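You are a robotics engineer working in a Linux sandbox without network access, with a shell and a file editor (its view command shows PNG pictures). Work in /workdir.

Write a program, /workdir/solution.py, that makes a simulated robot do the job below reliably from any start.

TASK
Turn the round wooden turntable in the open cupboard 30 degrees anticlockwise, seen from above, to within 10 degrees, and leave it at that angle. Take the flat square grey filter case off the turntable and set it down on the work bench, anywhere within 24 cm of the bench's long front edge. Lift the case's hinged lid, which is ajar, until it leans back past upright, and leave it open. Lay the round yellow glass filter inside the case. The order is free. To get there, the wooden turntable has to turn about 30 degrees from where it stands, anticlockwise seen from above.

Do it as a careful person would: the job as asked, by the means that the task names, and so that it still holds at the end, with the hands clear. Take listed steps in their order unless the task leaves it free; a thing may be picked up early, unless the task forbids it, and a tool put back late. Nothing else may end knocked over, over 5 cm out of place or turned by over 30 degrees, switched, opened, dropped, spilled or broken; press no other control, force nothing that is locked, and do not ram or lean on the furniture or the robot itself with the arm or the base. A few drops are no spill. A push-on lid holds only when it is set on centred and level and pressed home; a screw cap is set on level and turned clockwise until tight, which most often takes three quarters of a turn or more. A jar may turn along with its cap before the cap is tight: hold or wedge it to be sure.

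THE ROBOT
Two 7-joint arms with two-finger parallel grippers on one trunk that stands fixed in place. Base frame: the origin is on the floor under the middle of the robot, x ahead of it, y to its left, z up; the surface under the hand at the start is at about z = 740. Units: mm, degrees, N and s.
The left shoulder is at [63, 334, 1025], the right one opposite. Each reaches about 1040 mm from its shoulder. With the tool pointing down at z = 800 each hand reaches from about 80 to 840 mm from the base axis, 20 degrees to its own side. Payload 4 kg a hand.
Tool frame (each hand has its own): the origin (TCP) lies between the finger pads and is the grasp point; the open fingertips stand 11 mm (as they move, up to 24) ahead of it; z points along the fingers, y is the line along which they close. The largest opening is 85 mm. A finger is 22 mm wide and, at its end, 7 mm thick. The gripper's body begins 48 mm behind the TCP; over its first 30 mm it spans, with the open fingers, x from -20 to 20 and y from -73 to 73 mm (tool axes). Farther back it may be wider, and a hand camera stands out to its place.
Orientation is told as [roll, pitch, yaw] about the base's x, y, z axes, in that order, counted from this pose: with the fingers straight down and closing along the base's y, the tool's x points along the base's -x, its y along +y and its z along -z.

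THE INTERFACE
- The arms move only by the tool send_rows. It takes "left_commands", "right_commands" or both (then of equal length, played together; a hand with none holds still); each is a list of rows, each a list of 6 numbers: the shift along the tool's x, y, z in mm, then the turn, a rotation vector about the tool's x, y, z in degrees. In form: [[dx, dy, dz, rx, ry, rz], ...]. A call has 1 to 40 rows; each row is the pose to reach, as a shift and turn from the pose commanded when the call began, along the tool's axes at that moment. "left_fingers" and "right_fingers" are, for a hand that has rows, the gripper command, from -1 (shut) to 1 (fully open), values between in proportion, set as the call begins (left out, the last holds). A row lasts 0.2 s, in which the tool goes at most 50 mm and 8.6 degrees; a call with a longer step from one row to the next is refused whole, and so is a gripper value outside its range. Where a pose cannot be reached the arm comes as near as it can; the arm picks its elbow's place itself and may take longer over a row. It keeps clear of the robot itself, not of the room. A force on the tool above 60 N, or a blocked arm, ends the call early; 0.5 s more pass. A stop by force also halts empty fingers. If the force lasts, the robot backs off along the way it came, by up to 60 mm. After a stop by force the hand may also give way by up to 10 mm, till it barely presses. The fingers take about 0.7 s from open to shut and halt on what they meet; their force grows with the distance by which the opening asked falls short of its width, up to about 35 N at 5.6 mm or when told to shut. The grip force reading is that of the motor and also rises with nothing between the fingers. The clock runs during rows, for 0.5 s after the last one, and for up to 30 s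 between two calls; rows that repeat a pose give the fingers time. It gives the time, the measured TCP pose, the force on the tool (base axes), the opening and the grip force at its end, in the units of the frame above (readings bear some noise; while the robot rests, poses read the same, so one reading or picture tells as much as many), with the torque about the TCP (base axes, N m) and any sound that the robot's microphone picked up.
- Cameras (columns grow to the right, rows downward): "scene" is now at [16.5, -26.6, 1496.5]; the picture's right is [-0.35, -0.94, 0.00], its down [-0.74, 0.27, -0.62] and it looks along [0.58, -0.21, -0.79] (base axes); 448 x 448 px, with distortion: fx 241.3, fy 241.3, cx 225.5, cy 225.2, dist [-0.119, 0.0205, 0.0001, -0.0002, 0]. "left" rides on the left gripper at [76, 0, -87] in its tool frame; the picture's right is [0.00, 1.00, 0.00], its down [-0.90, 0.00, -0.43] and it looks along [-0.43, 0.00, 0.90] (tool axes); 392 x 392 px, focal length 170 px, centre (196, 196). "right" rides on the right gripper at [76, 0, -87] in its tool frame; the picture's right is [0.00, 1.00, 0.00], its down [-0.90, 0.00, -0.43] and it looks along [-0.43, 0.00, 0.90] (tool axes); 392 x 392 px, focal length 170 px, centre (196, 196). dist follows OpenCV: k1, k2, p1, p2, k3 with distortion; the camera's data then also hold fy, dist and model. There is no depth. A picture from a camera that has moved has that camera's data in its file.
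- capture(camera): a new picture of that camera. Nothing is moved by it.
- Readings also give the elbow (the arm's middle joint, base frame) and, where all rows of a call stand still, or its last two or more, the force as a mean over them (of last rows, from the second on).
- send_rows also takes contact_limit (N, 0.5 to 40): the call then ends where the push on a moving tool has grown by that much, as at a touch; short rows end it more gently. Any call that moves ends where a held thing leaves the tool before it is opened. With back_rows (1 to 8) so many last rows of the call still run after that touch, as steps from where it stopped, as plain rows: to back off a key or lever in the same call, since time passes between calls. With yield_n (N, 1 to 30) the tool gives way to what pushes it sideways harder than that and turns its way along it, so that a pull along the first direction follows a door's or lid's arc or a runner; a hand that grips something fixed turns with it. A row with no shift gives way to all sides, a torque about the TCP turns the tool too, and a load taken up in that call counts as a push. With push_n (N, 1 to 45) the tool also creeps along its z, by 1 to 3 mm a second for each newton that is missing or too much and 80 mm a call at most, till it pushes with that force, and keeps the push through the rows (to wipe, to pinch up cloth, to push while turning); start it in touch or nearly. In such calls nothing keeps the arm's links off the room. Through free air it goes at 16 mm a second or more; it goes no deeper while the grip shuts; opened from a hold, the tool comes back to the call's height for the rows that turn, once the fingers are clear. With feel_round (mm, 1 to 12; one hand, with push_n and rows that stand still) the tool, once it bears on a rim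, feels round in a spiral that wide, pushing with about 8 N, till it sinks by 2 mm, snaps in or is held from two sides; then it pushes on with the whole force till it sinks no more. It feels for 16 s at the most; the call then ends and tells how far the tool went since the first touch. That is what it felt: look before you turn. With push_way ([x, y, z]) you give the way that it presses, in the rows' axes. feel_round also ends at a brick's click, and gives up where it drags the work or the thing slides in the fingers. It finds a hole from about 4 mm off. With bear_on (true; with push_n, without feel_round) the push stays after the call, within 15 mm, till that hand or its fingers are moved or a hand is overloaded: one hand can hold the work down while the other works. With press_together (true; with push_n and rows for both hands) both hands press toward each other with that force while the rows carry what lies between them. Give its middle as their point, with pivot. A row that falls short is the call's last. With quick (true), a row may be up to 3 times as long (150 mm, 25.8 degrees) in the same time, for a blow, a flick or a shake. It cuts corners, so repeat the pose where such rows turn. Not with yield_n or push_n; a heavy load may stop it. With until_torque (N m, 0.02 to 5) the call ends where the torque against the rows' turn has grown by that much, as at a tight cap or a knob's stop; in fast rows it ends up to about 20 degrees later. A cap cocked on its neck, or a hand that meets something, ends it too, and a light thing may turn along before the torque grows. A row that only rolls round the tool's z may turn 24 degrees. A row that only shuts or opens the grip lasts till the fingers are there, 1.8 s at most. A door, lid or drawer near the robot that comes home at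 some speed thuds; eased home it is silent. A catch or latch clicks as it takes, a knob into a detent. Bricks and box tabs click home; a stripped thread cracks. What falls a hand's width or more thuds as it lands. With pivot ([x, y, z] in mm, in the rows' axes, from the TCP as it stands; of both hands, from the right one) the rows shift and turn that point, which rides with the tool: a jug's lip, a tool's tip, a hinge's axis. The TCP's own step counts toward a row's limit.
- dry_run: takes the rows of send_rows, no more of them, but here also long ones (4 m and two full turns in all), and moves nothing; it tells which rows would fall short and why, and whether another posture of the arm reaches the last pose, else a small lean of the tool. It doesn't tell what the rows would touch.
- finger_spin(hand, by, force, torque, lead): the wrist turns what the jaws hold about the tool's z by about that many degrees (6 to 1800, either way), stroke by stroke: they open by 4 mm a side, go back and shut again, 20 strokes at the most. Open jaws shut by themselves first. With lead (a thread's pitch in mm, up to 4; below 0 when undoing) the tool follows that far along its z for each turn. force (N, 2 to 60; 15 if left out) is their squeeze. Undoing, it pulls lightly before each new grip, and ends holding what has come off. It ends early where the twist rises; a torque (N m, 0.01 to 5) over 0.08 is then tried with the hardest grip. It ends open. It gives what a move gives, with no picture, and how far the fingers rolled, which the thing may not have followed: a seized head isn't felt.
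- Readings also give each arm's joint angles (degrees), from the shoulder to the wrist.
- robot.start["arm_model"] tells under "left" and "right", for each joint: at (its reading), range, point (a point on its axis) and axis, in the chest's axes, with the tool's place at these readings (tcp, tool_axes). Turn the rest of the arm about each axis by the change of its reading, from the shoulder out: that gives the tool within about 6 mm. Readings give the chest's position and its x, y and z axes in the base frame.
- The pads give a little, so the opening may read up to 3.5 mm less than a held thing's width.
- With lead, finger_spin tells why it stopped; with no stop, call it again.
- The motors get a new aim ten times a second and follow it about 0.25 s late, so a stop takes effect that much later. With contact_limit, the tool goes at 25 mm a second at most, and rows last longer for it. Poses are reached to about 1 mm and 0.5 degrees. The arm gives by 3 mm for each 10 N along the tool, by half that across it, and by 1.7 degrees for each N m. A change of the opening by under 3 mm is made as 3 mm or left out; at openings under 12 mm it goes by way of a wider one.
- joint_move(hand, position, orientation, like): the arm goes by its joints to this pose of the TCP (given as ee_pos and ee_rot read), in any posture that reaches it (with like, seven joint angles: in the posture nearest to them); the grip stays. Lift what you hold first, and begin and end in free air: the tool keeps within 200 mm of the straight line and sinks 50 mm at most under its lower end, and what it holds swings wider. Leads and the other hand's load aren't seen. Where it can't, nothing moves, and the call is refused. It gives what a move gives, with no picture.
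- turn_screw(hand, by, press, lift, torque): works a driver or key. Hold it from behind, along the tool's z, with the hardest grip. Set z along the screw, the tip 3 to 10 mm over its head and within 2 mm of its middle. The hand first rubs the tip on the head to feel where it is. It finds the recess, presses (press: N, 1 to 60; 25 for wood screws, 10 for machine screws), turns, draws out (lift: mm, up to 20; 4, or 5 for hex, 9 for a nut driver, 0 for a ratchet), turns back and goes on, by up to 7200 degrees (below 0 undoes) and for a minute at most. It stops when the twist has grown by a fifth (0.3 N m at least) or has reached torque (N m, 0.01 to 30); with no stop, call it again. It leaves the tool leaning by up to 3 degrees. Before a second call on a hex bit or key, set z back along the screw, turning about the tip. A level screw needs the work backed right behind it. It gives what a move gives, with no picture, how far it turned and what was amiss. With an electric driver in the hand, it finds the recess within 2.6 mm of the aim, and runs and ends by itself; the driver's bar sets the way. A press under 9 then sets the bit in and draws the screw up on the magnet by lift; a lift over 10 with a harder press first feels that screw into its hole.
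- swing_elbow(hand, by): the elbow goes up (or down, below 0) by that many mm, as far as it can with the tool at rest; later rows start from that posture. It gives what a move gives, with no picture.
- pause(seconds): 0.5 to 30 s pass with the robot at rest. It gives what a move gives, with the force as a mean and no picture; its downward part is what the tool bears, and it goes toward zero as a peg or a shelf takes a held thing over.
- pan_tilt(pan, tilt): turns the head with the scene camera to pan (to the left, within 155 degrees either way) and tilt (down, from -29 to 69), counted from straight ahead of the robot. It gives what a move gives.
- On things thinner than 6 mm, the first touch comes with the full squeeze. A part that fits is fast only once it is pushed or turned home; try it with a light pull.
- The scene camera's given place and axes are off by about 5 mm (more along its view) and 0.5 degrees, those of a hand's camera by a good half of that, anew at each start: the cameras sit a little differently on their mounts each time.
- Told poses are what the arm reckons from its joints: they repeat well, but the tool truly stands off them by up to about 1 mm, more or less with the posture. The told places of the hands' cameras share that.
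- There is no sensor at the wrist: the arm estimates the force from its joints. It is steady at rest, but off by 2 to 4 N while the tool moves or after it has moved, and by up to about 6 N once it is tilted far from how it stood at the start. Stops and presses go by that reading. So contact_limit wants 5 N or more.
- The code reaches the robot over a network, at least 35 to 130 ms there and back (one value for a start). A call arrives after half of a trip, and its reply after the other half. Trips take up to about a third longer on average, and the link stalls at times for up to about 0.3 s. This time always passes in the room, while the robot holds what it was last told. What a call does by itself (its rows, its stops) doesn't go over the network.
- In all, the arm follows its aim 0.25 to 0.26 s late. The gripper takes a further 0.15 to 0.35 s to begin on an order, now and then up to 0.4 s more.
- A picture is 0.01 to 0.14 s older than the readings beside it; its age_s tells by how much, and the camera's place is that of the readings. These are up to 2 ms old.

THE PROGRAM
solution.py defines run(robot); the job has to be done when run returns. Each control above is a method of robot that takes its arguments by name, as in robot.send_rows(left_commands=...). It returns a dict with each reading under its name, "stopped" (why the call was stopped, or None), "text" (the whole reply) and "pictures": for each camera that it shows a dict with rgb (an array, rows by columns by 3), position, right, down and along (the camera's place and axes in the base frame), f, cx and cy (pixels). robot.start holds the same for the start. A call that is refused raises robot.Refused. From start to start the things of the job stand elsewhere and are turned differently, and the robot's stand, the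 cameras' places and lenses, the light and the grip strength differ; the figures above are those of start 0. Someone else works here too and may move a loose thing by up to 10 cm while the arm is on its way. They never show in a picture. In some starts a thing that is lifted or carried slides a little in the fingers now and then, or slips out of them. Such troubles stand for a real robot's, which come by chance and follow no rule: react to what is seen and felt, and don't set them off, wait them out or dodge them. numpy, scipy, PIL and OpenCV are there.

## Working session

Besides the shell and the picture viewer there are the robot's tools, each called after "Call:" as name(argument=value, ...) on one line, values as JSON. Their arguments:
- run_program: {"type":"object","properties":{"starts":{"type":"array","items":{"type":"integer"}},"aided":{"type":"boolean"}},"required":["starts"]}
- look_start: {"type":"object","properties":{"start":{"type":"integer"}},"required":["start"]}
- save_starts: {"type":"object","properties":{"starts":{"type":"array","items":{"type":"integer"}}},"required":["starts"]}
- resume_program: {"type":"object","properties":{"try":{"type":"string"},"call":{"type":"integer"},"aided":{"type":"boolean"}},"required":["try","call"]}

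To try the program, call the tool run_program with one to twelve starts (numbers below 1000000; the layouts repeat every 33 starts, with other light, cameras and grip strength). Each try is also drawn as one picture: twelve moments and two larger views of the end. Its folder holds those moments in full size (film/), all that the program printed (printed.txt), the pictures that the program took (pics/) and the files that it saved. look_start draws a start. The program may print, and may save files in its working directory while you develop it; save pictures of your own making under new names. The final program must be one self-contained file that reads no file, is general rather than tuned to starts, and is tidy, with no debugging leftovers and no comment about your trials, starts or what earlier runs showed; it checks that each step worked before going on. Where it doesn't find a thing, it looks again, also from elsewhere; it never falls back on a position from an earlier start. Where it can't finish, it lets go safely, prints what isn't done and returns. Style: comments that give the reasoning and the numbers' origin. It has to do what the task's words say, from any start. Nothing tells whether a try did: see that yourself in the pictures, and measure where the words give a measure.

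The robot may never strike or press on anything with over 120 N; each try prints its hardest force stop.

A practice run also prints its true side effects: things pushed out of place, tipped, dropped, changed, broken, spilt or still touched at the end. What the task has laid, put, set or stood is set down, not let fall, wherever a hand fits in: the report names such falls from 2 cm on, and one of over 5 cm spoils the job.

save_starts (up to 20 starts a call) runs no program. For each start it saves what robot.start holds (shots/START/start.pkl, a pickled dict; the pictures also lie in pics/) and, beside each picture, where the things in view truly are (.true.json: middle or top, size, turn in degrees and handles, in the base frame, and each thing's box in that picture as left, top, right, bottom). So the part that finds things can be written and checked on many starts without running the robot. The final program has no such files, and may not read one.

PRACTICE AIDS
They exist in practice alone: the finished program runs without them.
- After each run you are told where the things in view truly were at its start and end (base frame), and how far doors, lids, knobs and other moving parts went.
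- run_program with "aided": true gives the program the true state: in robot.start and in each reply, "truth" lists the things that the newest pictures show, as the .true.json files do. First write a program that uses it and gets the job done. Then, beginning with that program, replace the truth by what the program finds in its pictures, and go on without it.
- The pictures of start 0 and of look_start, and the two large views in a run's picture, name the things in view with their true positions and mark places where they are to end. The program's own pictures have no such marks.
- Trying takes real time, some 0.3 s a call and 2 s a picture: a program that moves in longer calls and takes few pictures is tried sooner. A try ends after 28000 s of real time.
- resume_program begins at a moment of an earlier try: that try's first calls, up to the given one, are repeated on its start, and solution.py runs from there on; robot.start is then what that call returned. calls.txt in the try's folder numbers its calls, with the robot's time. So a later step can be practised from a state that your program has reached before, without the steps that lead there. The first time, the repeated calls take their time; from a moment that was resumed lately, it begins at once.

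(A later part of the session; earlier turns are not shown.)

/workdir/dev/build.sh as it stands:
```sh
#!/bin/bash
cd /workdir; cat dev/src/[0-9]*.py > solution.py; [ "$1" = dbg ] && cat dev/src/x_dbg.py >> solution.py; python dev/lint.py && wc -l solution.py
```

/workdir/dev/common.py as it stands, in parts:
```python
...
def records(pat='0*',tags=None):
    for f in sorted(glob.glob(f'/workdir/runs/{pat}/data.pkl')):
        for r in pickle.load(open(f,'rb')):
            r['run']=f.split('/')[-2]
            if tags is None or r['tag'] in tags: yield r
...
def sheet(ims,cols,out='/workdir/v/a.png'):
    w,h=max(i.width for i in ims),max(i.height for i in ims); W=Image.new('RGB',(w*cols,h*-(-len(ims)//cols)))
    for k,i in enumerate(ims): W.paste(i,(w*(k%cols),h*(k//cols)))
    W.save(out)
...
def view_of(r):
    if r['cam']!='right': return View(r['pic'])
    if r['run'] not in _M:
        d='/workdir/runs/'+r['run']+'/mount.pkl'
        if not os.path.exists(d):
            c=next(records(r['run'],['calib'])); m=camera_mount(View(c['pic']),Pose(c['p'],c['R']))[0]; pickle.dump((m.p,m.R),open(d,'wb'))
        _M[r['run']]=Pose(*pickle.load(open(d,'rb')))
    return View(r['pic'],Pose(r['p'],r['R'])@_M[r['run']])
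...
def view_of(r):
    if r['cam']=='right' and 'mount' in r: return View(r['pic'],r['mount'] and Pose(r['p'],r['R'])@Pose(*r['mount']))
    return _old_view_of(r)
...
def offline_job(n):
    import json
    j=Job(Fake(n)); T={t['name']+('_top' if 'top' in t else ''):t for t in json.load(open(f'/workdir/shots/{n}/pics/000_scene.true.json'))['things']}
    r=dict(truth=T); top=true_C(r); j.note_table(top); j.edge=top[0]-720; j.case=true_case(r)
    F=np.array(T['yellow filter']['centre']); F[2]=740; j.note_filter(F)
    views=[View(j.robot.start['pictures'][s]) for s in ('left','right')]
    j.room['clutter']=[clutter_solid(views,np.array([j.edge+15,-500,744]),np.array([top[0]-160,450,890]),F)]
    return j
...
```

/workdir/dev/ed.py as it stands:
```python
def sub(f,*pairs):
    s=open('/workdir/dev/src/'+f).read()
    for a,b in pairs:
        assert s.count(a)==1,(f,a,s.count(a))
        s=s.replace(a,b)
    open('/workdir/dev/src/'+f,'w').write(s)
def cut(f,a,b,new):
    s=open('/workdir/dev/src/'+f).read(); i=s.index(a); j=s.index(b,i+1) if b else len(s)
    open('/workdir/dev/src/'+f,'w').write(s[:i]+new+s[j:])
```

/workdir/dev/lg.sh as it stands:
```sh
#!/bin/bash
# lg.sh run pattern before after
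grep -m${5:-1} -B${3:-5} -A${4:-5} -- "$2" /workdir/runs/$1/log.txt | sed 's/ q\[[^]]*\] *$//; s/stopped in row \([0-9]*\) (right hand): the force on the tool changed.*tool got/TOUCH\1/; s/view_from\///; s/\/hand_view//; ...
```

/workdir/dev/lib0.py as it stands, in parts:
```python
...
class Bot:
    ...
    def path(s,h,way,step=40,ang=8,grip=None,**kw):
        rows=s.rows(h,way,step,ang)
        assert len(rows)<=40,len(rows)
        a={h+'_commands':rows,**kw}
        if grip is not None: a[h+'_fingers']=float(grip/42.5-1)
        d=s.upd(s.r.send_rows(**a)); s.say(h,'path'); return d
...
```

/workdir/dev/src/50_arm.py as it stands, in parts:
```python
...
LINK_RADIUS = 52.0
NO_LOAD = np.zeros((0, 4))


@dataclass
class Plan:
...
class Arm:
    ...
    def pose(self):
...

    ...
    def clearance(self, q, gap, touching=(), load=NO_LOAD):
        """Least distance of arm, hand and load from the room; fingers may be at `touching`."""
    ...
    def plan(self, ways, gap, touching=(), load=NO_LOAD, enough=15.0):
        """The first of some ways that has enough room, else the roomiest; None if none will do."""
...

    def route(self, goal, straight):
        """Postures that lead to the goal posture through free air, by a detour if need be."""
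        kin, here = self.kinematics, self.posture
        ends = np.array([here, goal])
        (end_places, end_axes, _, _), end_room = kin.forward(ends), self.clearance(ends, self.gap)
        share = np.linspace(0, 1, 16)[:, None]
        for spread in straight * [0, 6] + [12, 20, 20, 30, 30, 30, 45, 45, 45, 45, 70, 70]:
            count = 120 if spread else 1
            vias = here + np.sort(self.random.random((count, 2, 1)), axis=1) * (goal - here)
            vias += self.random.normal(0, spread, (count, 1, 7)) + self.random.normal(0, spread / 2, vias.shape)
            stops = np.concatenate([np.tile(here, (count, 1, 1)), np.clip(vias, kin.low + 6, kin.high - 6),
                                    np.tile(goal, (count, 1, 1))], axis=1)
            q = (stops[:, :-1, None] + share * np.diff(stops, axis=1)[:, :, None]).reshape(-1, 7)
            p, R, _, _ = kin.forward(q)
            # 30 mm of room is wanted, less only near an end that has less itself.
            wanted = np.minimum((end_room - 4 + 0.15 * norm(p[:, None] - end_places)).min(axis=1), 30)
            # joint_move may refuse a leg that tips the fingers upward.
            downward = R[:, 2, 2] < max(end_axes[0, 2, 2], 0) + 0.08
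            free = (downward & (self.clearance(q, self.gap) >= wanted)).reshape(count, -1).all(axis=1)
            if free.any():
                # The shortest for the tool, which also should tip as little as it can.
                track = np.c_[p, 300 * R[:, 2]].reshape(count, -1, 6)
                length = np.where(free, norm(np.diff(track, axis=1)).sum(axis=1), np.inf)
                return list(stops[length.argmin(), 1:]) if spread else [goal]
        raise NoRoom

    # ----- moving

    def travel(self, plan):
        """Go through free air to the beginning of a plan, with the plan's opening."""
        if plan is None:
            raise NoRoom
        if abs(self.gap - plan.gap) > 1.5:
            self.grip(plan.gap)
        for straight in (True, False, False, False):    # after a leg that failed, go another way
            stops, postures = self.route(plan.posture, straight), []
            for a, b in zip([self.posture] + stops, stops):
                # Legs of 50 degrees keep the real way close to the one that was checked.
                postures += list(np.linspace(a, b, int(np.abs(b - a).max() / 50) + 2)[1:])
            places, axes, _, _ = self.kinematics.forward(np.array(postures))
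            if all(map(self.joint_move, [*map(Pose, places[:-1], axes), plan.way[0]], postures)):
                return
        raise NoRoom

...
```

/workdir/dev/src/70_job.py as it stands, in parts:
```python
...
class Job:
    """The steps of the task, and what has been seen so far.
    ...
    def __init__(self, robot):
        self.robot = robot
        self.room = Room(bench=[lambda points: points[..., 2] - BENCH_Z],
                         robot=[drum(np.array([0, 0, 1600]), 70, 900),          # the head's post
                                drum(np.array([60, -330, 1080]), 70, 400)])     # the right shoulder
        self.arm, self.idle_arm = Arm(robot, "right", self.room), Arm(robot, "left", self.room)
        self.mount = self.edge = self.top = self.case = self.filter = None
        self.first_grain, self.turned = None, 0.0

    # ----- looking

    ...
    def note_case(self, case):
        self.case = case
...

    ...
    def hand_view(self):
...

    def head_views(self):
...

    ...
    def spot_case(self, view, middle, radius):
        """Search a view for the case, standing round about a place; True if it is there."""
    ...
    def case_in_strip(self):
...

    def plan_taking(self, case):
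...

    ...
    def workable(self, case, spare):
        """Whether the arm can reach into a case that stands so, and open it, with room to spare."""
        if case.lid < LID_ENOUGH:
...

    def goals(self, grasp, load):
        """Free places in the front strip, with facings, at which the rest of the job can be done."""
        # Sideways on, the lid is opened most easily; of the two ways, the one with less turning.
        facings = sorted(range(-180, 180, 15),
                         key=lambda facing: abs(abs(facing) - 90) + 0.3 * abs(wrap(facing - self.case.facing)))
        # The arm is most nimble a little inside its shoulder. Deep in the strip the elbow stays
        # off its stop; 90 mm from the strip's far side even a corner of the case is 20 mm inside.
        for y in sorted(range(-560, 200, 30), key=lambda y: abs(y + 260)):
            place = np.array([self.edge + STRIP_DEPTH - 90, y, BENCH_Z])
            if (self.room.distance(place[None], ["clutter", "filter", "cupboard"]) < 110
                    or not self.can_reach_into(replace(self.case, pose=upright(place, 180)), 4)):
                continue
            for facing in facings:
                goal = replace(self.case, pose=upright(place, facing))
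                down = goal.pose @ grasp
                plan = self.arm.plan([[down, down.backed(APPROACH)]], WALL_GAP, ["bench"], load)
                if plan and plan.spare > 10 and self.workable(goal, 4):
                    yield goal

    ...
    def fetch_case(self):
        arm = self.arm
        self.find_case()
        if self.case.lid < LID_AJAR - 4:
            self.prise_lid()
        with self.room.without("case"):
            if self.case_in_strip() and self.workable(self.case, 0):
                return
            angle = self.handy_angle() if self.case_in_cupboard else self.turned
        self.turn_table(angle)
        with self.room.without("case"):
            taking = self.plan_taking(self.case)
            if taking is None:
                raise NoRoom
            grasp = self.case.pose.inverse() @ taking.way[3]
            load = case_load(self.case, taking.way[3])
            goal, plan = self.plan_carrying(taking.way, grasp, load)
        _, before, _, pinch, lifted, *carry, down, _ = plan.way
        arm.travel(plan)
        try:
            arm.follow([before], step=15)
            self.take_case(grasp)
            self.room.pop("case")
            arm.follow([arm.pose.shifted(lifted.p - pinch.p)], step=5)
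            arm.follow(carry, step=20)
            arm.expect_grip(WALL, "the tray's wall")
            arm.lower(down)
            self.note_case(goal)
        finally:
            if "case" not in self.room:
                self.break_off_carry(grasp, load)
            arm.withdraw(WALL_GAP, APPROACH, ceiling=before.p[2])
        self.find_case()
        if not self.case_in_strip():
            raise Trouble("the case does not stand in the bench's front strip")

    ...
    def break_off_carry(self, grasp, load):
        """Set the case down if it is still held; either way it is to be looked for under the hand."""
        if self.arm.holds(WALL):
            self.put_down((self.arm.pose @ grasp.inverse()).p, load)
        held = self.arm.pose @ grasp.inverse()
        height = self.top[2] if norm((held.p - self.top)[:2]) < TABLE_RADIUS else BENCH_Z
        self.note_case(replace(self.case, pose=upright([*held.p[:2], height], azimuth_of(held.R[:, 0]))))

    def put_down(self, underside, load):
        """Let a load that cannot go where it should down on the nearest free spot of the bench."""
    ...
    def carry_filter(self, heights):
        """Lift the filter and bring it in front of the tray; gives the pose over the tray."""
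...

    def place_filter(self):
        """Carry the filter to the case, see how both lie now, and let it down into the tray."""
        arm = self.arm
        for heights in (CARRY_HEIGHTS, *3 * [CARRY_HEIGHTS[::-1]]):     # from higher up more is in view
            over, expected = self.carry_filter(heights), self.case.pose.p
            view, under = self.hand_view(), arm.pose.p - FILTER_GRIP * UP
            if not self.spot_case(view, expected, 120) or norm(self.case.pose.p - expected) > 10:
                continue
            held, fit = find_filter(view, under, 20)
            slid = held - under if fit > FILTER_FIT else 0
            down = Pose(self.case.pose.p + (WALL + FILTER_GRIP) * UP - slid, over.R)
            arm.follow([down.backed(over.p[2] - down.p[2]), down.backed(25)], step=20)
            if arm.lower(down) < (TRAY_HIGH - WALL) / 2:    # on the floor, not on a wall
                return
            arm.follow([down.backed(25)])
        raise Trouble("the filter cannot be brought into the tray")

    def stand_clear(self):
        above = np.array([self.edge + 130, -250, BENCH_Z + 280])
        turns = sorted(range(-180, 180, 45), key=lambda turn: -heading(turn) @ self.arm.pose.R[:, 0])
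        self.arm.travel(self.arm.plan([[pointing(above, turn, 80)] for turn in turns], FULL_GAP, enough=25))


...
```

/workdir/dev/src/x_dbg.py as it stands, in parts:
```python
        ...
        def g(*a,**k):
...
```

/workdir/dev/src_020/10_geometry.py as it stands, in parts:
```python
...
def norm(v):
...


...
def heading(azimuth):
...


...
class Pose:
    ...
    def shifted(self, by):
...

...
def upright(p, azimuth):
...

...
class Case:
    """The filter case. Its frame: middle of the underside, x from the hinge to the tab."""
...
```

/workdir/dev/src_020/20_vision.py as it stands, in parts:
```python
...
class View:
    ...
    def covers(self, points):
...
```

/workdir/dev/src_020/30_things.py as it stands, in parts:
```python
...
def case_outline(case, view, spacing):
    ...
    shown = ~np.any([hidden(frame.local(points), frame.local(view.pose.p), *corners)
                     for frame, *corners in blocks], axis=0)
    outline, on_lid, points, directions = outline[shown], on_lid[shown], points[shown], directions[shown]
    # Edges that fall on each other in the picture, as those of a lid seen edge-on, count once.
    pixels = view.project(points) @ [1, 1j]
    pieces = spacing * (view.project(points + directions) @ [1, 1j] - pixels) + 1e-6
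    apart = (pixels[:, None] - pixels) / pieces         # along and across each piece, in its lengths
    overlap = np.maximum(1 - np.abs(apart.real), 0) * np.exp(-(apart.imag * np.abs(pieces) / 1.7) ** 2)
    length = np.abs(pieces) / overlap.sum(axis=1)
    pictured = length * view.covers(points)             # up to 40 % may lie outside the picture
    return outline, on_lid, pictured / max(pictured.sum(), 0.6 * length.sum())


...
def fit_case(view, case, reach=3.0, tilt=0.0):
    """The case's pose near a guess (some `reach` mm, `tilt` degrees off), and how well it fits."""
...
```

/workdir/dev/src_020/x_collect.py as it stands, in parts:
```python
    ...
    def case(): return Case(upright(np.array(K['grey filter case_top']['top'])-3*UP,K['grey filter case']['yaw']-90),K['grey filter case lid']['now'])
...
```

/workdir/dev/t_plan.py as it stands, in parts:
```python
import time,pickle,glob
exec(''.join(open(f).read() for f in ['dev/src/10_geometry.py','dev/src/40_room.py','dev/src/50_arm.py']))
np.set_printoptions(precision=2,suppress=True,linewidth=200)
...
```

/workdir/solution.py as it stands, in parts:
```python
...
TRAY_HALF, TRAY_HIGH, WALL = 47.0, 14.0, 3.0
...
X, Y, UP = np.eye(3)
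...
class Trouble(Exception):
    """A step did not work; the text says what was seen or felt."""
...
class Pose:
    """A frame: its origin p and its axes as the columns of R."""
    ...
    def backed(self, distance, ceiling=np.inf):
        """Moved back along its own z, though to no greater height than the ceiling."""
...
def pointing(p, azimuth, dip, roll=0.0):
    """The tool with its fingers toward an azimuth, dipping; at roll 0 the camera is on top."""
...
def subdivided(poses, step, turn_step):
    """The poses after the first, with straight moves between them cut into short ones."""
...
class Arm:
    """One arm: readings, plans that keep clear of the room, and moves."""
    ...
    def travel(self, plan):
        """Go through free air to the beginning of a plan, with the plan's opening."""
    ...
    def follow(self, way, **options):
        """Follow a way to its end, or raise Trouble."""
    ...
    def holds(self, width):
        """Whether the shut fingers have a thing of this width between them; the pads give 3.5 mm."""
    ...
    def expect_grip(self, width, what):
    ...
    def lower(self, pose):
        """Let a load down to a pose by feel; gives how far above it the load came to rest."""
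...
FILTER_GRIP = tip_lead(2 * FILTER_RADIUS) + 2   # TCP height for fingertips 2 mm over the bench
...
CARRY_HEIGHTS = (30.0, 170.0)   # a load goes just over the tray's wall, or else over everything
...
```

```bash
cd /workdir && echo ==113; dev/lg.sh 024_start113 'opening the lid: there' 14 40 | grep -v '^PIC' | cut -c1-150; echo ==115;  dev/lg.sh 024_start115 'left the tool' 0 110 | grep -v ' JM \|travel\|^PIC' | cut -c1-130
```

```text
==113
 [26] look_at_table False turned 29.5
 [26] plan Plan([ 443.3 -265.5 829.4] z[-0.6 0.2 -0.8] q[ 17. 56. 32. 80. 149. -94. 4.] sp35) 
 [] JM [ 623. -112. 1008.] like [ -18. 33. -60. 115. 112. 35. -111.] off [ 1. -0. 1. 0. 1. 0. -1.] dt 2.0 
 [] JM [638. -90. 918.] like [-12. 38. -37. 108. 123. 2. -84.] off [-1. 0. -1. 0. -5. 1. 5.] dt 2.5 
 [] JM [ 588. -130. 831.] like [ -5. 44. -14. 100. 134. -32. -57.] off [ 2. -0. 3. -0. -3. -1. 2.] dt 2.5 
 [] JM [ 488. -228. 795.] like [ 1. 49. 9. 92. 144. -66. -29.] off [ 0. -0. 1. 0. -1. 0. 0.] dt 2.4 
 [] JM [ 443. -266. 829.] like [ 17. 56. 32. 80. 149. -94. 4.] off [-0. -0. -0. 0. 0. 0. -0.] dt 2.4 
 [26] travel t161.4 [ 443.4 -265.4 829.3] gap 85.2 F[-1.8, 2.7, -1.2]
 [31] search_case Case([ 346.2 -231. 740. ] f-89.3 l33.1) 0.80 
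 [31] plan Plan([ 378.3 -325. 847.9] z[-0. 0.8 -0.5] q[ -80. 80. -76. 113. -155. -56. -1.] sp24) 
 [31] plan Plan([ 399.9 -283.4 790.1] z[ 0. -0. -1.] q[ 30. 33. 31. 126. 145. -29. -17.] sp10) 
 [31] plan Plan([ 378.3 -325. 847.9] z[-0. 0.8 -0.5] q[ -81. 88. -84. 113. -145. -61. -12.] sp24) 
 [31] feel t167.7 [ 443.3 -265.5 829.2] gap 23.6 F[-1.8, 2.5, -1.2]
opening the lid: there is no free way for the arm
 [37] search_case Case([ 345.9 -231. 740. ] f-89.3 l33.0) 0.81 
 [38] plan Plan([ 378.1 -325.1 847.7] z[-0. 0.8 -0.5] q[ -80. 80. -75. 113. -156. -56. -1.] sp24) 
 [38] plan Plan([ 399.6 -283.3 790.1] z[ 0. -0. -1.] q[ 29. 33. 29. 126. 147. -29. -18.] sp10) 
 [38] plan Plan([ 378.1 -325.1 847.7] z[-0. 0.8 -0.5] q[ -81. 84. -80. 113. -150. -58. -7.] sp24) 
opening the lid: there is no free way for the arm
 [44] search_case Case([ 345.9 -231. 740. ] f-89.2 l33.1) 0.81 
 [45] plan Plan([ 378.1 -325.1 847.7] z[-0. 0.8 -0.5] q[ -81. 91. -87. 112. -142. -63. -15.] sp24) 
 [45] plan Plan([ 399.6 -283.4 790.1] z[ 0. -0. -1.] q[ 30. 33. 30. 126. 146. -29. -17.] sp10) 
 [45] plan Plan([ 378.1 -325.1 847.7] z[-0. 0.8 -0.5] q[ -80. 81. -76. 113. -155. -56. -2.] sp24) 
opening the lid: there is no free way for the arm
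 [52] search_case Case([ 345. -230.6 740. ] f-89.5 l32.4) 0.80 
 [52] plan Plan([ 376.8 -325.9 846.1] z[-0. 0.8 -0.5] q[ -81. 82. -76. 113. -154. -57. -2.] sp23) 
 [52] plan Plan([ 398.5 -283.2 790.1] z[ 0. -0. -1.] q[ 29. 33. 29. 126. 147. -29. -19.] sp10) 
 [52] plan Plan([ 376.8 -325.9 846.1] z[-0. 0.8 -0.5] q[-81. 101. -97. 112. 47. 72. 154.] sp24) 
 [] JM [ 523. -111. 909.] like [ 15. 45. 23. 87. 123. -82. 2.] off [ 0. 0. 1. 0. -1. -0. 0.] dt 24.0 
 [] JM [ 592. -19. 1065.] like [ 13. 33. 14. 94. 97. -71. 1.] off [-0. -0. -1. 0. 0. 1. 0.] dt 2.1 
 [] JM [ 713. -135. 1057.] like [ -9. 30. -15. 103. 71. -29. 38.] off [-0. 0. -0. -0. 1. 0. -1.] dt 2.8 
 [] JM [ 612. -250. 963.] like [-30. 27. -45. 112. 45. 13. 74.] off [ 0. -0. 0. 0. -0. -0. 0.] dt 2.9 
 [] JM [ 328. -271. 929.] like [-52. 23. -74. 122. 19. 56. 111.] off [-1. 1. -1. 0. 1. -0. -1.] dt 2.9 
 [] JM [ 343. -298. 886.] like [-67. 62. -85. 117. 33. 64. 133.] off [ 0. 0. 0. -0. 0. 0. 0.] dt 2.5 
 [] JM [ 377. -326. 846.] like [-81. 101. -97. 112. 47. 72. 154.] off [-0. -1. 1. 0. -1. -1. 1.] dt 2.4 
 [53] travel t207.3 [ 376.3 -325.8 845.8] gap 23.6 F[-1, 0.6, 0.2]
 [53] confirm_case Case([ 347.3 -229. 740. ] f-90.5 l33.3) 
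 [53] feel t211.3 [ 376.7 -262.7 806.1] gap 23.6 F[1.1, 0.3, -0.5]
 [53] feel t212.6 [ 376.7 -262.6 806.5] gap 4.1 F[1.3, 0.3, 0.6]
 [53] feel t219.0 [ 375.1 -137.4 837.3] gap 4.1 F[0, 0, 2.3]
 [53] feel t220.2 [ 375. -137.5 837.3] gap 24.0 F[-0.4, 0.1, 1.1]
 [53] feel t221.7 [ 374.6 -101.1 903.8] gap 24.0 F[0.1, 0.2, -1]
 [53] plan Plan([ 443. -265.4 829.4] z[-0.6 0.2 -0.8] q[-20. 60. -40. 78. 13. 87. 142.] sp35) 
 [53] feel t223.4 [ 374.6 -101.3 903.4] gap 84.8 F[0, 0.2, -1.1]
 [] JM [ 450. -215. 903.] like [ -3. 54. -55. 79. 39. 98. 119.] off [ 0. 0. -0. 0. 0. 0. -0.] dt 2.5 
 [] JM [ 426. -230. 890.] like [-12. 58. -47. 74. 19. 99. 131.] off [-0. -0. 0. 0. -0. -0. 0.] dt 1.8 
 [] JM [ 443. -265. 829.] like [-20. 60. -40. 78. 13. 87. 142.] off [-0. 0. -0. -0. 0. 0. -0.] dt 1.3 
 [53] travel t229.0 [ 443.1 -265.4 828.5] gap 84.8 F[-1.6, 2.6, -0.1]
 [57] search_case Case([ 347.5 -231.2 740. ] f-88.9 l118.4) 0.76 
==115
 [64] feel stopped in row 10 (right hand): the held thing left the tool; the commanded pose is now the measured one t284.9 [ 268.1
 [64] feel t286.7 [ 268.4 -151. 861.7] gap 70.8 F[0.1, 1.5, -1.2]
 [64] feel t288.3 [ 268.3 -151.8 962.4] gap 70.8 F[-1.8, -0.1, -2.9]
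laying the filter in the case: stopped in row 10 (right hand): the held thing left the tool; the commanded pose is now the measure
 [64] plan Plan([ 357.7 -273.7 829.4] z[-0.1 0.6 -0.8] q[-18. 37. 8. 123. 134. -56. -17.] sp31) 
 [64] feel t289.8 [ 268.1 -151.8 961.9] gap 85.1 F[-1.4, 0, -3.1]
 [68] search_case Case([ 340.4 -171. 740. ] f-150.6 l117.7) 0.78 
 [68] plan Plan([ 268.2 -150.8 790.1] z[-0. 0. -1.] q[ 13. 32. -37. 136. 49. 25. -107.] sp5) 
 [69] find_filter [ 253.4 -146. 743. ] 0.66 
 [69] find_filter [ 268. -151.3 740. ] 0.76 
 [70] plan Plan([ 268. -151.3 860.1] z[ 0. -0. -1.] q[ -9. 29. -65. 131. 40. 43. 79.] sp3) 
 [70] find_filter [ 270. -152.3 740. ] 0.63 
 [70] feel t319.0 [ 270.1 -152.3 790. ] gap 85.1 F[0.2, 0.7, -0.8]
 [70] find_filter [ 267. -151.3 740. ] 0.55 
 [70] feel t321.1 [ 267.1 -152. 760. ] gap 85.1 F[0.7, 0.6, 0.4]
 [70] find_filter [ 267. -150.3 740. ] 0.54 
 [70] feel t321.9 [ 266.9 -150. 760.5] gap 85.1 F[0.8, 0, -0.9]
 [70] feel t324.1 [ 267.2 -150.2 760.6] gap 63.6 F[0.2, 0.2, -1]
 [70] feel t325.6 [ 266.9 -150.1 790. ] gap 63.6 F[0.3, 0.6, -2]
 [70] feel t329.4 [ 320.4 -243.1 790. ] gap 63.6 F[-0.8, 0.9, -0.8]
 [73] search_case Case([ 340.7 -171.6 740. ] f29.5 l121.4) 0.50 
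 [79] search_case Case([ 344.6 -169.5 740. ] f29.1 l69.1) 0.45 
 [79] feel t342.9 [ 319.9 -242.5 930.5] gap 63.6 F[-0.1, -0.1, -2.2]
 [79] feel t346.5 [ 267.8 -150.8 930. ] gap 63.6 F[0.4, -0.4, -2.5]
 [82] search_case Case([ 342.4 -172.1 740. ] f-149.6 l117.3) 0.78 
 [82] find_filter [ 248.8 -143.8 909.9] 0.66 
 [82] feel t352.5 [ 361.6 -179.9 788.1] gap 63.6 F[-0.4, 0.9, -2.1]
 [82] feel stopped in row 6 (right hand): the force on the tool changed by as much as was asked; the commanded pose now lies on th
 [82] feel stopped in row 3 (right hand): the force on the tool changed by as much as was asked; the commanded pose now lies on th
 [82] feel stopped in row 3 (right hand): the force on the tool changed by as much as was asked; the commanded pose now lies on th
 [82] lower 9.32 
 [82] feel t357.3 [ 361.1 -178.7 788.3] gap 63.6 F[0.2, 0.9, -2.1]
 [82] feel t361.6 [ 362.1 -178.4 930. ] gap 62.7 F[-0.6, 0.4, -0.9]
 [82] feel t363.1 [ 270. -153.6 929.1] gap 62.7 F[0.4, 1.1, -1.8]
 [85] search_case Case([ 343.9 -170.6 740. ] f-150.0 l117.8) 0.74 
 [85] find_filter [ 252. -147.6 909. ] 0.61 
 [85] feel t369.2 [ 361.8 -176.1 788.6] gap 62.7 F[-0.1, 1.8, -1.5]
 [85] feel stopped in row 6 (right hand): the force on the tool changed by as much as was asked; the commanded pose now lies on th
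 [85] feel stopped in row 2 (right hand): the force on the tool changed by as much as was asked; the commanded pose now lies on th
 [85] feel stopped in row 2 (right hand): the force on the tool changed by as much as was asked; the commanded pose now lies on th
 [85] lower 9.32 
 [85] feel t373.9 [ 361.6 -176.5 788.7] gap 62.7 F[0.4, 0.5, -2.3]
 [85] feel t378.1 [ 362. -177. 930.1] gap 62.7 F[-0.6, -0.7, -2.9]
 [85] feel t379.7 [ 271.4 -150.4 929.3] gap 62.7 F[1, 0.7, -1.8]
 [87] search_case Case([ 344.2 -169.6 740. ] f-149.9 l117.1) 0.78 
 [87] find_filter [ 252.4 -144.4 909.2] 0.63 
 [87] feel t386.3 [ 363.6 -176.7 788.5] gap 62.7 F[-0.9, 0.4, -2.1]
 [87] feel stopped in row 6 (right hand): the force on the tool changed by as much as was asked; the commanded pose now lies on th
 [87] feel stopped in row 2 (right hand): the force on the tool changed by as much as was asked; the commanded pose now lies on th
 [87] feel stopped in row 2 (right hand): the force on the tool changed by as much as was asked; the commanded pose now lies on th
 [87] lower 9.42 
 [87] feel t391.7 [ 362.7 -175.8 787.3] gap 62.7 F[0.1, 2.6, -0.1]
 [87] feel t393.3 [ 430.5 -280.5 787.2] gap 62.7 F[0.3, 2.6, -2]
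 [87] feel stopped in row 9 (right hand): the force on the tool changed by as much as was asked; the commanded pose now lies on th
 [87] lower -1.48 
 [87] feel t397.5 [ 429.7 -280.1 758.5] gap 70.4 F[-0.2, 1.9, -0.9]
 [87] feel t399.1 [ 429.7 -280.4 858.4] gap 70.4 F[1.4, 1, -1.8]
laying the filter in the case: the filter cannot be brought into the tray
 [87] plan Plan([ 362.5 -272. 829.4] z[-0.1 0.6 -0.8] q[-29. 38. -10. 122. 143. -50. -27.] sp34) 
 [87] feel t400.6 [ 429.7 -280.5 858.5] gap 85.1 F[1.8, 1, -1.9]
 [92] search_case Case([ 344.5 -167.5 740. ] f-150.8 l118.4) 0.78 
 [92] plan Plan([ 272.3 -147.1 790.1] z[-0. 0. -1.] q[ 12. 33. -38. 135. 50. 26. -108.] sp7) 
 [92] find_filter [ 428.5 -254.5 743. ] 0.05 
 [92] find_filter [ 425.3 -276.7 740. ] 0.78 
 [94] plan Plan([ 425.3 -276.7 860.1] z[-0. 0. -1.] q[-14. 27. -30. 116. 20. 42. -44.] sp19) 
 [94] find_filter [ 429.3 -280.7 740. ] 0.90 
 [94] feel t428.6 [ 430.1 -280.5 789.9] gap 85.1 F[1.4, 2.5, 0.5]
 [94] find_filter [ 352.3 -291.7 740. ] 0.89 
 [94] feel t429.6 [ 430. -280.7 790.2] gap 85.1 F[1.3, 2.4, 0.5]
 [94] feel t431.1 [ 429.3 -280.8 890. ] gap 85.1 F[0.8, 0, -2.8]
laying the filter in the case: the filter is no longer where it was
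 [94] plan Plan([ 361.2 -270.1 829.4] z[-0.1 0.6 -0.8] q[-31. 38. -12. 123. 143. -48. -29.] sp33) 
 [98] search_case Case([ 344.2 -167.3 740. ] f-150.9 l118.0) 0.79 
 [98] plan Plan([ 272. -146.8 790.1] z[-0. 0. -1.] q[ 11. 34. -39. 135. 51. 27. -110.] sp7) 
```

```bash
cd /workdir && cat > dev/u9.py <<'E'
import sys; sys.path.insert(0,'dev')
from common import *
run=sys.argv[1]; idx=list(map(int,sys.argv[2].split(',')))
R=list(records(run)); ims=[]
for i in idx:
    im=Image.fromarray(np.asarray(R[i]['pic']['rgb'],np.uint8)); ImageDraw.Draw(im).text((3,3),f"{i} {R[i]['tag']}",fill=(0,255,255)); ims.append(im)
sheet(ims,min(len(ims),4))
E
grep '^PIC' runs/024_start115/log.txt | sed -n '17,34p' | cut -c1-70; python dev/u9.py 024_start115 20,21,24,25,26,27,28,29; dev/lg.sh 024_start100 'left the tool' 0 130 | grep 'search_case.* 0\.[6-9]'
```

```text
PIC 16 find_filter/<genexpr>/views/head_views    
PIC 17 attempt/lay_filter/take_filter/hand_view    
PIC 18 attempt/lay_filter/take_filter/hand_view    
PIC 19 attempt/lay_filter/take_filter/hand_view    
PIC 20 attempt/lay_filter/place_filter/hand_view    
PIC 21 fetch_case/find_case/view_from/hand_view    
PIC 22 attempt/lay_filter/filter_inside/hand_view    
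PIC 23 find_filter/<genexpr>/views/head_views    
PIC 24 attempt/lay_filter/take_filter/hand_view    
PIC 25 attempt/lay_filter/take_filter/hand_view    
PIC 26 attempt/lay_filter/take_filter/hand_view    
PIC 27 attempt/lay_filter/place_filter/hand_view    
PIC 28 attempt/lay_filter/place_filter/hand_view    
PIC 29 attempt/lay_filter/place_filter/hand_view    
PIC 30 attempt/lay_filter/place_filter/hand_view    
PIC 31 fetch_case/find_case/view_from/hand_view    
PIC 32 attempt/lay_filter/filter_inside/hand_view    
PIC 33 find_filter/<genexpr>/views/head_views    
 [154] search_case Case([ 812.1 -186. 983. ] f163.2 l26.7) 0.90 
 [160] search_case Case([ 390.6 -259.3 740. ] f90.3 l26.3) 0.76 
 [165] search_case Case([ 390.4 -259.1 740. ] f90.4 l26.1) 0.76 
```

View /workdir/v/a.png

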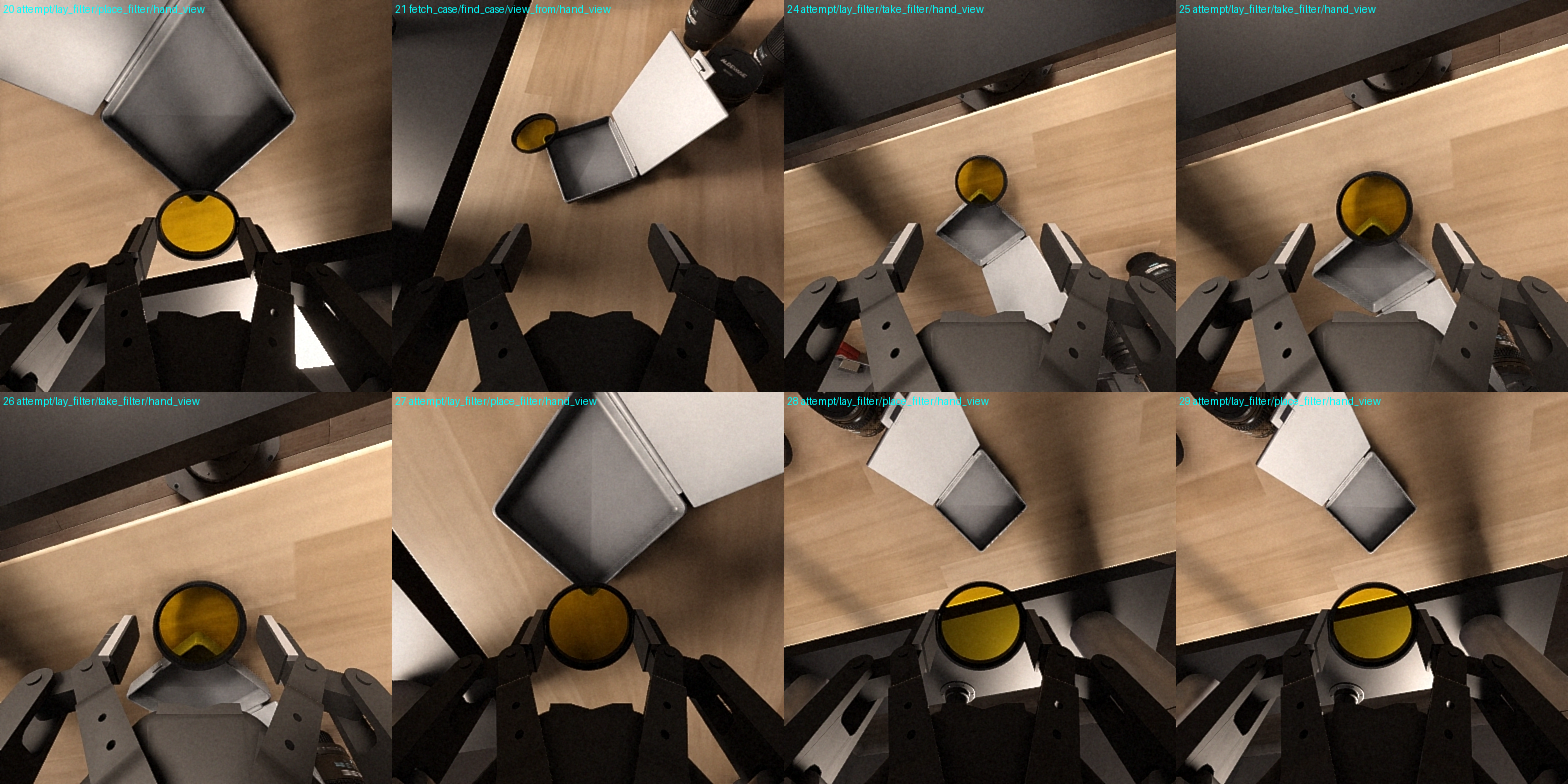

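```bash
cd /workdir && cat > dev/u10.py <<'E'
import sys; sys.path.insert(0,'dev')
from common import *
import re
# close-range case fits while the filter is held: true pose vs. displaced guesses
for run in sorted(os.path.basename(p[:-9]) for p in glob.glob('runs/0[12][0-9]_*/data.pkl') if p>'runs/017'):
    R=list(records(run)); L=open(f'runs/{run}/log.txt').read().split('\n') if os.path.exists(f'runs/{run}/log.txt') else []
    last=None; 
    for l in L:
        m=re.search(r'search_case Case\(\[(.*?)\] f(\S+) l(\S+)\) (\S+)',l)
        if m and float(m[4])>0.62: last=Case(upright(np.array(m[1].split(),float),float(m[2])),float(m[3]))
        m=re.match(r'PIC (\d+) \S*place_filter',l)
        if m and last:
            v=view_of(R[int(m[1])]); c,f=fit_case(v,last)
            off=[]
            for d in (15,30,60):
                off.append(max([ff for a in range(0,360,90) for g in [replace(last,pose=last.pose.shifted(d*heading(a+last.facing)))] for cc,ff in [fit_case(v,g)] if norm(cc.pose.p-g.pose.p)<8]+[0]))
            print(run,m[1],f'{f:.2f} moved {norm(c.pose.p-last.pose.p):.1f}',np.round(off,2),flush=True)
E
timeout 550 python dev/u10.py
```

```text
017_start33 18 0.68 moved 0.7 [0.   0.17 0.2 ]
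017_start35 18 0.69 moved 1.0 [0.   0.21 0.17]
017_start47 18 0.72 moved 3.2 [0.   0.33 0.08]
017_start50 23 0.66 moved 0.9 [0.   0.   0.11]
017_start53 18 0.72 moved 0.8 [0.   0.22 0.17]
017_start55 18 0.68 moved 0.9 [0.   0.26 0.1 ]
017_start58 18 0.77 moved 0.6 [0.   0.43 0.  ]
017_start65 18 0.73 moved 1.7 [0.   0.26 0.14]
020_start40 24 0.00 moved 2.0 [0. 0. 0.]
020_start40 25 0.74 moved 1.1 [0.   0.   0.13]
020_start48 18 0.00 moved 3.7 [0.   0.   0.01]
020_start48 19 0.72 moved 0.2 [0.   0.33 0.27]
020_start80 24 0.75 moved 0.1 [0.   0.32 0.13]
020_start82 20 0.00 moved 1.2 [0. 0. 0.]
020_start82 21 0.75 moved 1.2 [0 0 0]
020_start97 18 0.82 moved 2.3 [0.   0.32 0.28]
023_start1 27 0.00 moved 2.6 [0. 0. 0.]
023_start1 28 0.77 moved 2.2 [0.  0.  0.1]
023_start23 32 0.00 moved 1.0 [0 0 0]
023_start23 33 0.76 moved 1.6 [0 0 0]
024_start100 30 0.00 moved 1.7 [0 0 0]
024_start100 31 0.78 moved 1.7 [0.   0.   0.16]
024_start106 25 0.00 moved 3.0 [0. 0. 0.]
024_start106 26 0.69 moved 0.7 [0.   0.28 0.14]
024_start113 25 0.79 moved 1.5 [0.   0.29 0.17]
024_start114 18 0.82 moved 1.2 [0.   0.   0.15]
024_start115 20 0.00 moved 1.1 [0 0 0]
024_start115 27 0.00 moved 0.5 [0.   0.   0.09]
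024_start115 28 0.72 moved 2.2 [0.   0.23 0.  ]
024_start115 29 0.74 moved 2.1 [0.   0.   0.12]
024_start115 30 0.78 moved 1.0 [0.   0.23 0.12]
024_start115 42 0.00 moved 1.1 [0 0 0]
024_start115 43 0.79 moved 2.2 [0 0 0]
024_start130 18 0.80 moved 1.6 [0.   0.42 0.15]
024_start131 18 0.00 moved 1.5 [0. 0. 0.]
024_start131 19 0.69 moved 0.3 [0.   0.21 0.22]
```

```bash
cd /workdir && nproc && cat > dev/t_route.py <<'E'
import sys; sys.path.insert(0,'dev')
from common import *
import re
j=offline_job(14); j.note_case(Case(upright([346,-231,740],-90),33)); a=j.arm
print(a.kinematics.low,a.kinematics.high)
Q=[]
for f in glob.glob('runs/024_start11[34]/log.txt')+glob.glob('runs/024_start131/log.txt')+glob.glob('runs/024_start115/log.txt'):
    Q+=[np.array(m.split(),float) for m in re.findall(r'Plan\(.*? q\[(.*?)\]',open(f).read())]
Q=np.array(Q); a.reading=dict(a.reading,right_finger_gap=24); Q=Q[a.clearance(Q,24)>8]; print(len(Q))
rng=np.random.default_rng(1); pairs=[(np.array([17,56,32,80,149,-94,4.]),np.array([-80,80,-76,113,-155,-56,-1.]))]*4
Q=Q[np.unique((Q/40).round(),axis=0,return_index=True)[1]]; print(len(Q))
pairs+=[tuple(Q[rng.choice(len(Q),2,replace=False)]) for _ in range(300)]
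t=time.time(); bad=0
for k,(p,g) in enumerate(pairs):
    a.reading['right_joint angles']=p
    try: a.route(g,True)
    except NoRoom: bad+=1; print(k,p,g) if bad<12 else 0
print('bad',bad,'of',len(pairs),time.time()-t)
E
timeout 550 python dev/t_route.py
```

```text
2
[-175. -126. -175.    2. -175. -117. -175.] [175. 126. 175. 145. 175. 117. 175.]
96
42
0 [ 17.  56.  32.  80. 149. -94.   4.] [ -80.   80.  -76.  113. -155.  -56.   -1.]
47 [ 98.  23. 119. 118. 151. -79. -59.] [  22.   46.  -51.   93. -140.  -61.   34.]
61 [ -62.   67.  -75.  124. -143.  -43. -110.] [ 14.  55.  27.  79. 152. -92.   0.]
102 [ 21.  34. -34. 103. -91. -74.  54.] [ 14.  55.  27.  79. 152. -92.   0.]
198 [ -84.   94.  -79.  108. -149.  -64.   -2.] [ -1.  52. -11. 131.   2. -92.  99.]
bad 5 of 304 73.23472142219543
```

```bash
cd /workdir && cp -r dev/src dev/src_024 && python - <<'E'
import sys; sys.path.insert(0,'dev')
from ed import *
sub('30_things.py',("""    length = np.abs(pieces) / overlap.sum(axis=1)
    pictured = length * view.covers(points)             # up to 40 % may lie outside the picture
    return outline, on_lid, pictured / max(pictured.sum(), 0.6 * length.sum())
""","""    pictured = view.covers(points)                      # up to 40 % may lie outside the picture
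    length = pictured * np.abs(pieces) / overlap.sum(axis=1)
    return outline, on_lid, length / (length.sum() + 1e-6) * min(pictured.mean() / 0.6, 1)
"""))
sub('50_arm.py',("""            vias += self.random.normal(0, spread, (count, 1, 7))""","""            vias += self.random.uniform(0, spread / 45, (count, 2, 1)).clip(0, 1) * (RAISED - vias) * RAISING
            vias += self.random.normal(0, spread, (count, 1, 7))"""),
("""NO_LOAD = np.zeros((0, 4))
""","""NO_LOAD = np.zeros((0, 4))
# Detours lean toward a raised arm with a straight wrist, in which the forearm can twist freely.
RAISED, RAISING = np.array([0, 20, 0, 105, 0, 0, 0]), np.array([0, 1, 1, 1, 0, 1, 0])
"""))
E
(timeout 550 python dev/u10.py > /tmp/u10.txt &  timeout 550 python dev/t_route.py; wait); awk '{printf "%s:%s %s %s %s %s %s | ", substr($1,10),$2,$3,$5,$6,$7,$8}' /tmp/u10.txt
```

```text
[-175. -126. -175.    2. -175. -117. -175.] [175. 126. 175. 145. 175. 117. 175.]
96
42
0 [ 17.  56.  32.  80. 149. -94.   4.] [ -80.   80.  -76.  113. -155.  -56.   -1.]
3 [ 17.  56.  32.  80. 149. -94.   4.] [ -80.   80.  -76.  113. -155.  -56.   -1.]
61 [ -62.   67.  -75.  124. -143.  -43. -110.] [ 14.  55.  27.  79. 152. -92.   0.]
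bad 3 of 304 65.22390723228455
33:18 0.68 0.7 [0. 0.17 0.22] | 35:18 0.69 1.0 [0. 0.24 0.17] | 47:18 0.72 3.2 [0. 0.35 0.08] | 50:23 0.66 0.9 [0. 0. 0.12] | 53:18 0.72 0.8 [0. 0.22 0.17] | 55:18 0.68 0.9 [0. 0.29 0.1 | 58:18 0.77 0.6 [0. 0.48 0. | 65:18 0.73 1.7 [0. 0.26 0.17] | 40:24 0.64 2.0 [0. 0.3 0.11] | 40:25 0.74 1.1 [0. 0. 0.15] | 48:18 0.75 3.7 [0.43 0.24 0.06] | 48:19 0.72 0.2 [0. 0.33 0.27] | 80:24 0.75 0.1 [0. 0.32 0.13] | 82:20 0.74 1.2 [0. 0.21 0. | 82:21 0.75 1.2 [0 0 0] | 97:18 0.82 2.3 [0. 0.34 0.28] | 1:27 0.82 2.6 [0. 0.24 0. | 1:28 0.77 2.2 [0. 0. 0.13] | 23:32 0.80 1.0 [0 0 0] | 23:33 0.76 1.6 [0 0 0] | 100:30 0.77 1.7 [0 0 0] | 100:31 0.78 1.7 [0. 0. 0.16] | 106:25 0.77 3.0 [0. 0.32 0.1 | 106:26 0.69 0.7 [0. 0.28 0.14] | 113:25 0.79 1.5 [0. 0.29 0.17] | 114:18 0.82 1.2 [0. 0. 0.18] | 115:20 0.77 1.1 [0 0 0] | 115:27 0.79 0.5 [0. 0. 0.16] | 115:28 0.72 2.2 [0. 0.23 0. | 115:29 0.74 2.1 [0. 0. 0.12] | 115:30 0.78 1.0 [0. 0.23 0.12] | 115:42 0.90 1.1 [0 0 0] | 115:43 0.79 2.2 [0 0 0] | 130:18 0.80 1.6 [0. 0.42 0.15] | 131:18 0.83 1.5 [0. 0.3 0. | 131:19 0.69 0.3 [0. 0.21 0.23] | 
```

```bash
cd /workdir && python - <<'E'
import sys; sys.path.insert(0,'dev')
from ed import *
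sub('50_arm.py',("""            vias += self.random.uniform(0, spread / 45, (count, 2, 1)).clip(0, 1) * (RAISED - vias) * RAISING
""",""),
("""# Detours lean toward a raised arm with a straight wrist, in which the forearm can twist freely.
RAISED, RAISING = np.array([0, 20, 0, 105, 0, 0, 0]), np.array([0, 1, 1, 1, 0, 1, 0])
""","""# A posture high over the bench with the wrist nearly straight, so that the forearm twists freely.
RAISED = np.array([0, 8, 0, 130, 0, 15, 0], float)
"""),
('''    def route(self, goal, straight):
        """Postures that lead to the goal posture through free air, by a detour if need be."""
        kin, here = self.kinematics, self.posture
        ends = np.array([here, goal])
''','''    def route(self, here, goal, straight):
        """Postures that lead from one posture to another through free air, by a detour if need be."""
        kin, ends = self.kinematics, np.array([here, goal])
'''),
("""if spread else [goal]
        raise NoRoom
""","""if spread else [goal]
        if here is RAISED or goal is RAISED:
            raise NoRoom
        return self.route(here, RAISED, straight) + self.route(RAISED, goal, straight)
"""),
("self.route(plan.posture, straight), []","self.route(self.posture, plan.posture, straight), []"))
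E
sed -i 's/a.route(g,True)/a.route(p,g,True)/; s/^print(a.kin.*/print(a.kinematics.forward(RAISED[None])[:2],a.clearance(RAISED[None],85))/' dev/t_route.py; timeout 550 python dev/t_route.py
```

```text
(array([[ 469.63, -328.78,  932.07]]), array([[[ 0.89, -0.  ,  0.45],
        [-0.  , -1.  , -0.  ],
        [ 0.45,  0.  , -0.89]]])) [129.82]
96
42
bad 0 of 304 82.06247425079346
```

```bash
cd /workdir && python - <<'E'
import sys; sys.path.insert(0,'dev')
from ed import *
cut('70_job.py','    def place_filter(self):','    def stand_clear','''    def place_filter(self):
        """Carry the filter to the case, see where that stands now, and let the filter down into it."""
        arm, heights = self.arm, CARRY_HEIGHTS
        for _ in range(4):
            over, expected = self.carry_filter(heights), self.case.pose.p
            seen = self.spot_case(self.hand_view(), expected, 120)
            if seen and norm(self.case.pose.p - expected) < 10:
                break
            heights = sorted(heights, reverse=not seen)     # from higher up more is in view
        else:
            raise Trouble("the case is no longer where it was")
        down = Pose(self.case.pose.p + (WALL + FILTER_GRIP) * UP, over.R)
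        arm.follow([down.backed(over.p[2] - down.p[2]), down.backed(25)], step=20)
        if arm.lower(down) > (TRAY_HIGH - WALL) / 2:
            arm.follow([down.backed(25)])
            raise Trouble("the filter does not go down to the tray's floor")

''')
sub('70_job.py',
("""        self.first_grain, self.turned = None, 0.0
""","""        self.first_grain, self.turned = None, 0.0
        self.fallen = False     # the case slipped, and has not been set down since
"""),
("""            if self.case_in_strip() and self.workable(self.case, 0):
                return
""","""            if self.case_stands_well() and not (self.fallen and self.plan_taking(self.case)):
                return
"""),
('''    def goals(self, grasp, load):
        """Free places in the front strip, with facings, at which the rest of the job can be done."""
''','''    def case_stands_well(self):
        return self.case_in_strip() and self.workable(self.case, 0)

    def goals(self, grasp, load):
        """Free places in the front strip, with facings, at which the rest of the job can be done."""
        if self.case_stands_well():
            yield self.case
'''),
("""            arm.expect_grip(WALL, "the tray's wall")
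            arm.lower(down)
            self.note_case(goal)
        finally:
            if "case" not in self.room:
""","""            arm.lower(down)
            arm.expect_grip(WALL, "the tray's wall")
            self.fallen = False
            self.note_case(goal)
        finally:
            if "case" not in self.room:
"""),
("""        if self.arm.holds(WALL):
            self.put_down(""","""        self.fallen = not self.arm.holds(WALL)
        if not self.fallen:
            self.put_down("""))
E
cat > dev/src/x_drop.py <<'E'

_run2 = run
def run(robot):
    seed=int(np.asarray(robot.start['pictures']['scene']['rgb']).sum()); k=int(np.random.default_rng(seed).integers(ROWS[0],ROWS[1])); S={}
    feel=Arm.feel
    def feel2(self,way,step=25.0,**o):
        if step==20 and self.holds(WALL) and not S:
            S['x']=1; P=subdivided([self.pose,*way],step,6.0)
            r=feel(self,P[:k],step=21)
            if r: return r
            print('INJECT row',k,self.pose.p)
            feel(self,P[k:k+3],step=21,gap=8); feel(self,[self.pose],gap=0)
            return 'injected loss'
        return feel(self,way,step,**o)
    Arm.feel=feel2
    if QUICK:
        fc=Job.find_case
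        def fc2(j):
            if S: 
                j.arm.travel(j.arm.plan([[pointing([j.edge+300,-450,1100],0,60)]],85)); next(j.head_views()); raise SystemError
            fc(j)
        Job.find_case=fc2
        import traceback; traceback.print_exc=lambda **k:None
    _run2(robot)
E
dev/build.sh dbg && cat dev/src/x_drop.py >> solution.py && echo 'ROWS=(7,19); QUICK=True' >> solution.py
```

```text
ATTR? get
ATTR? pop
1471 solution.py
```

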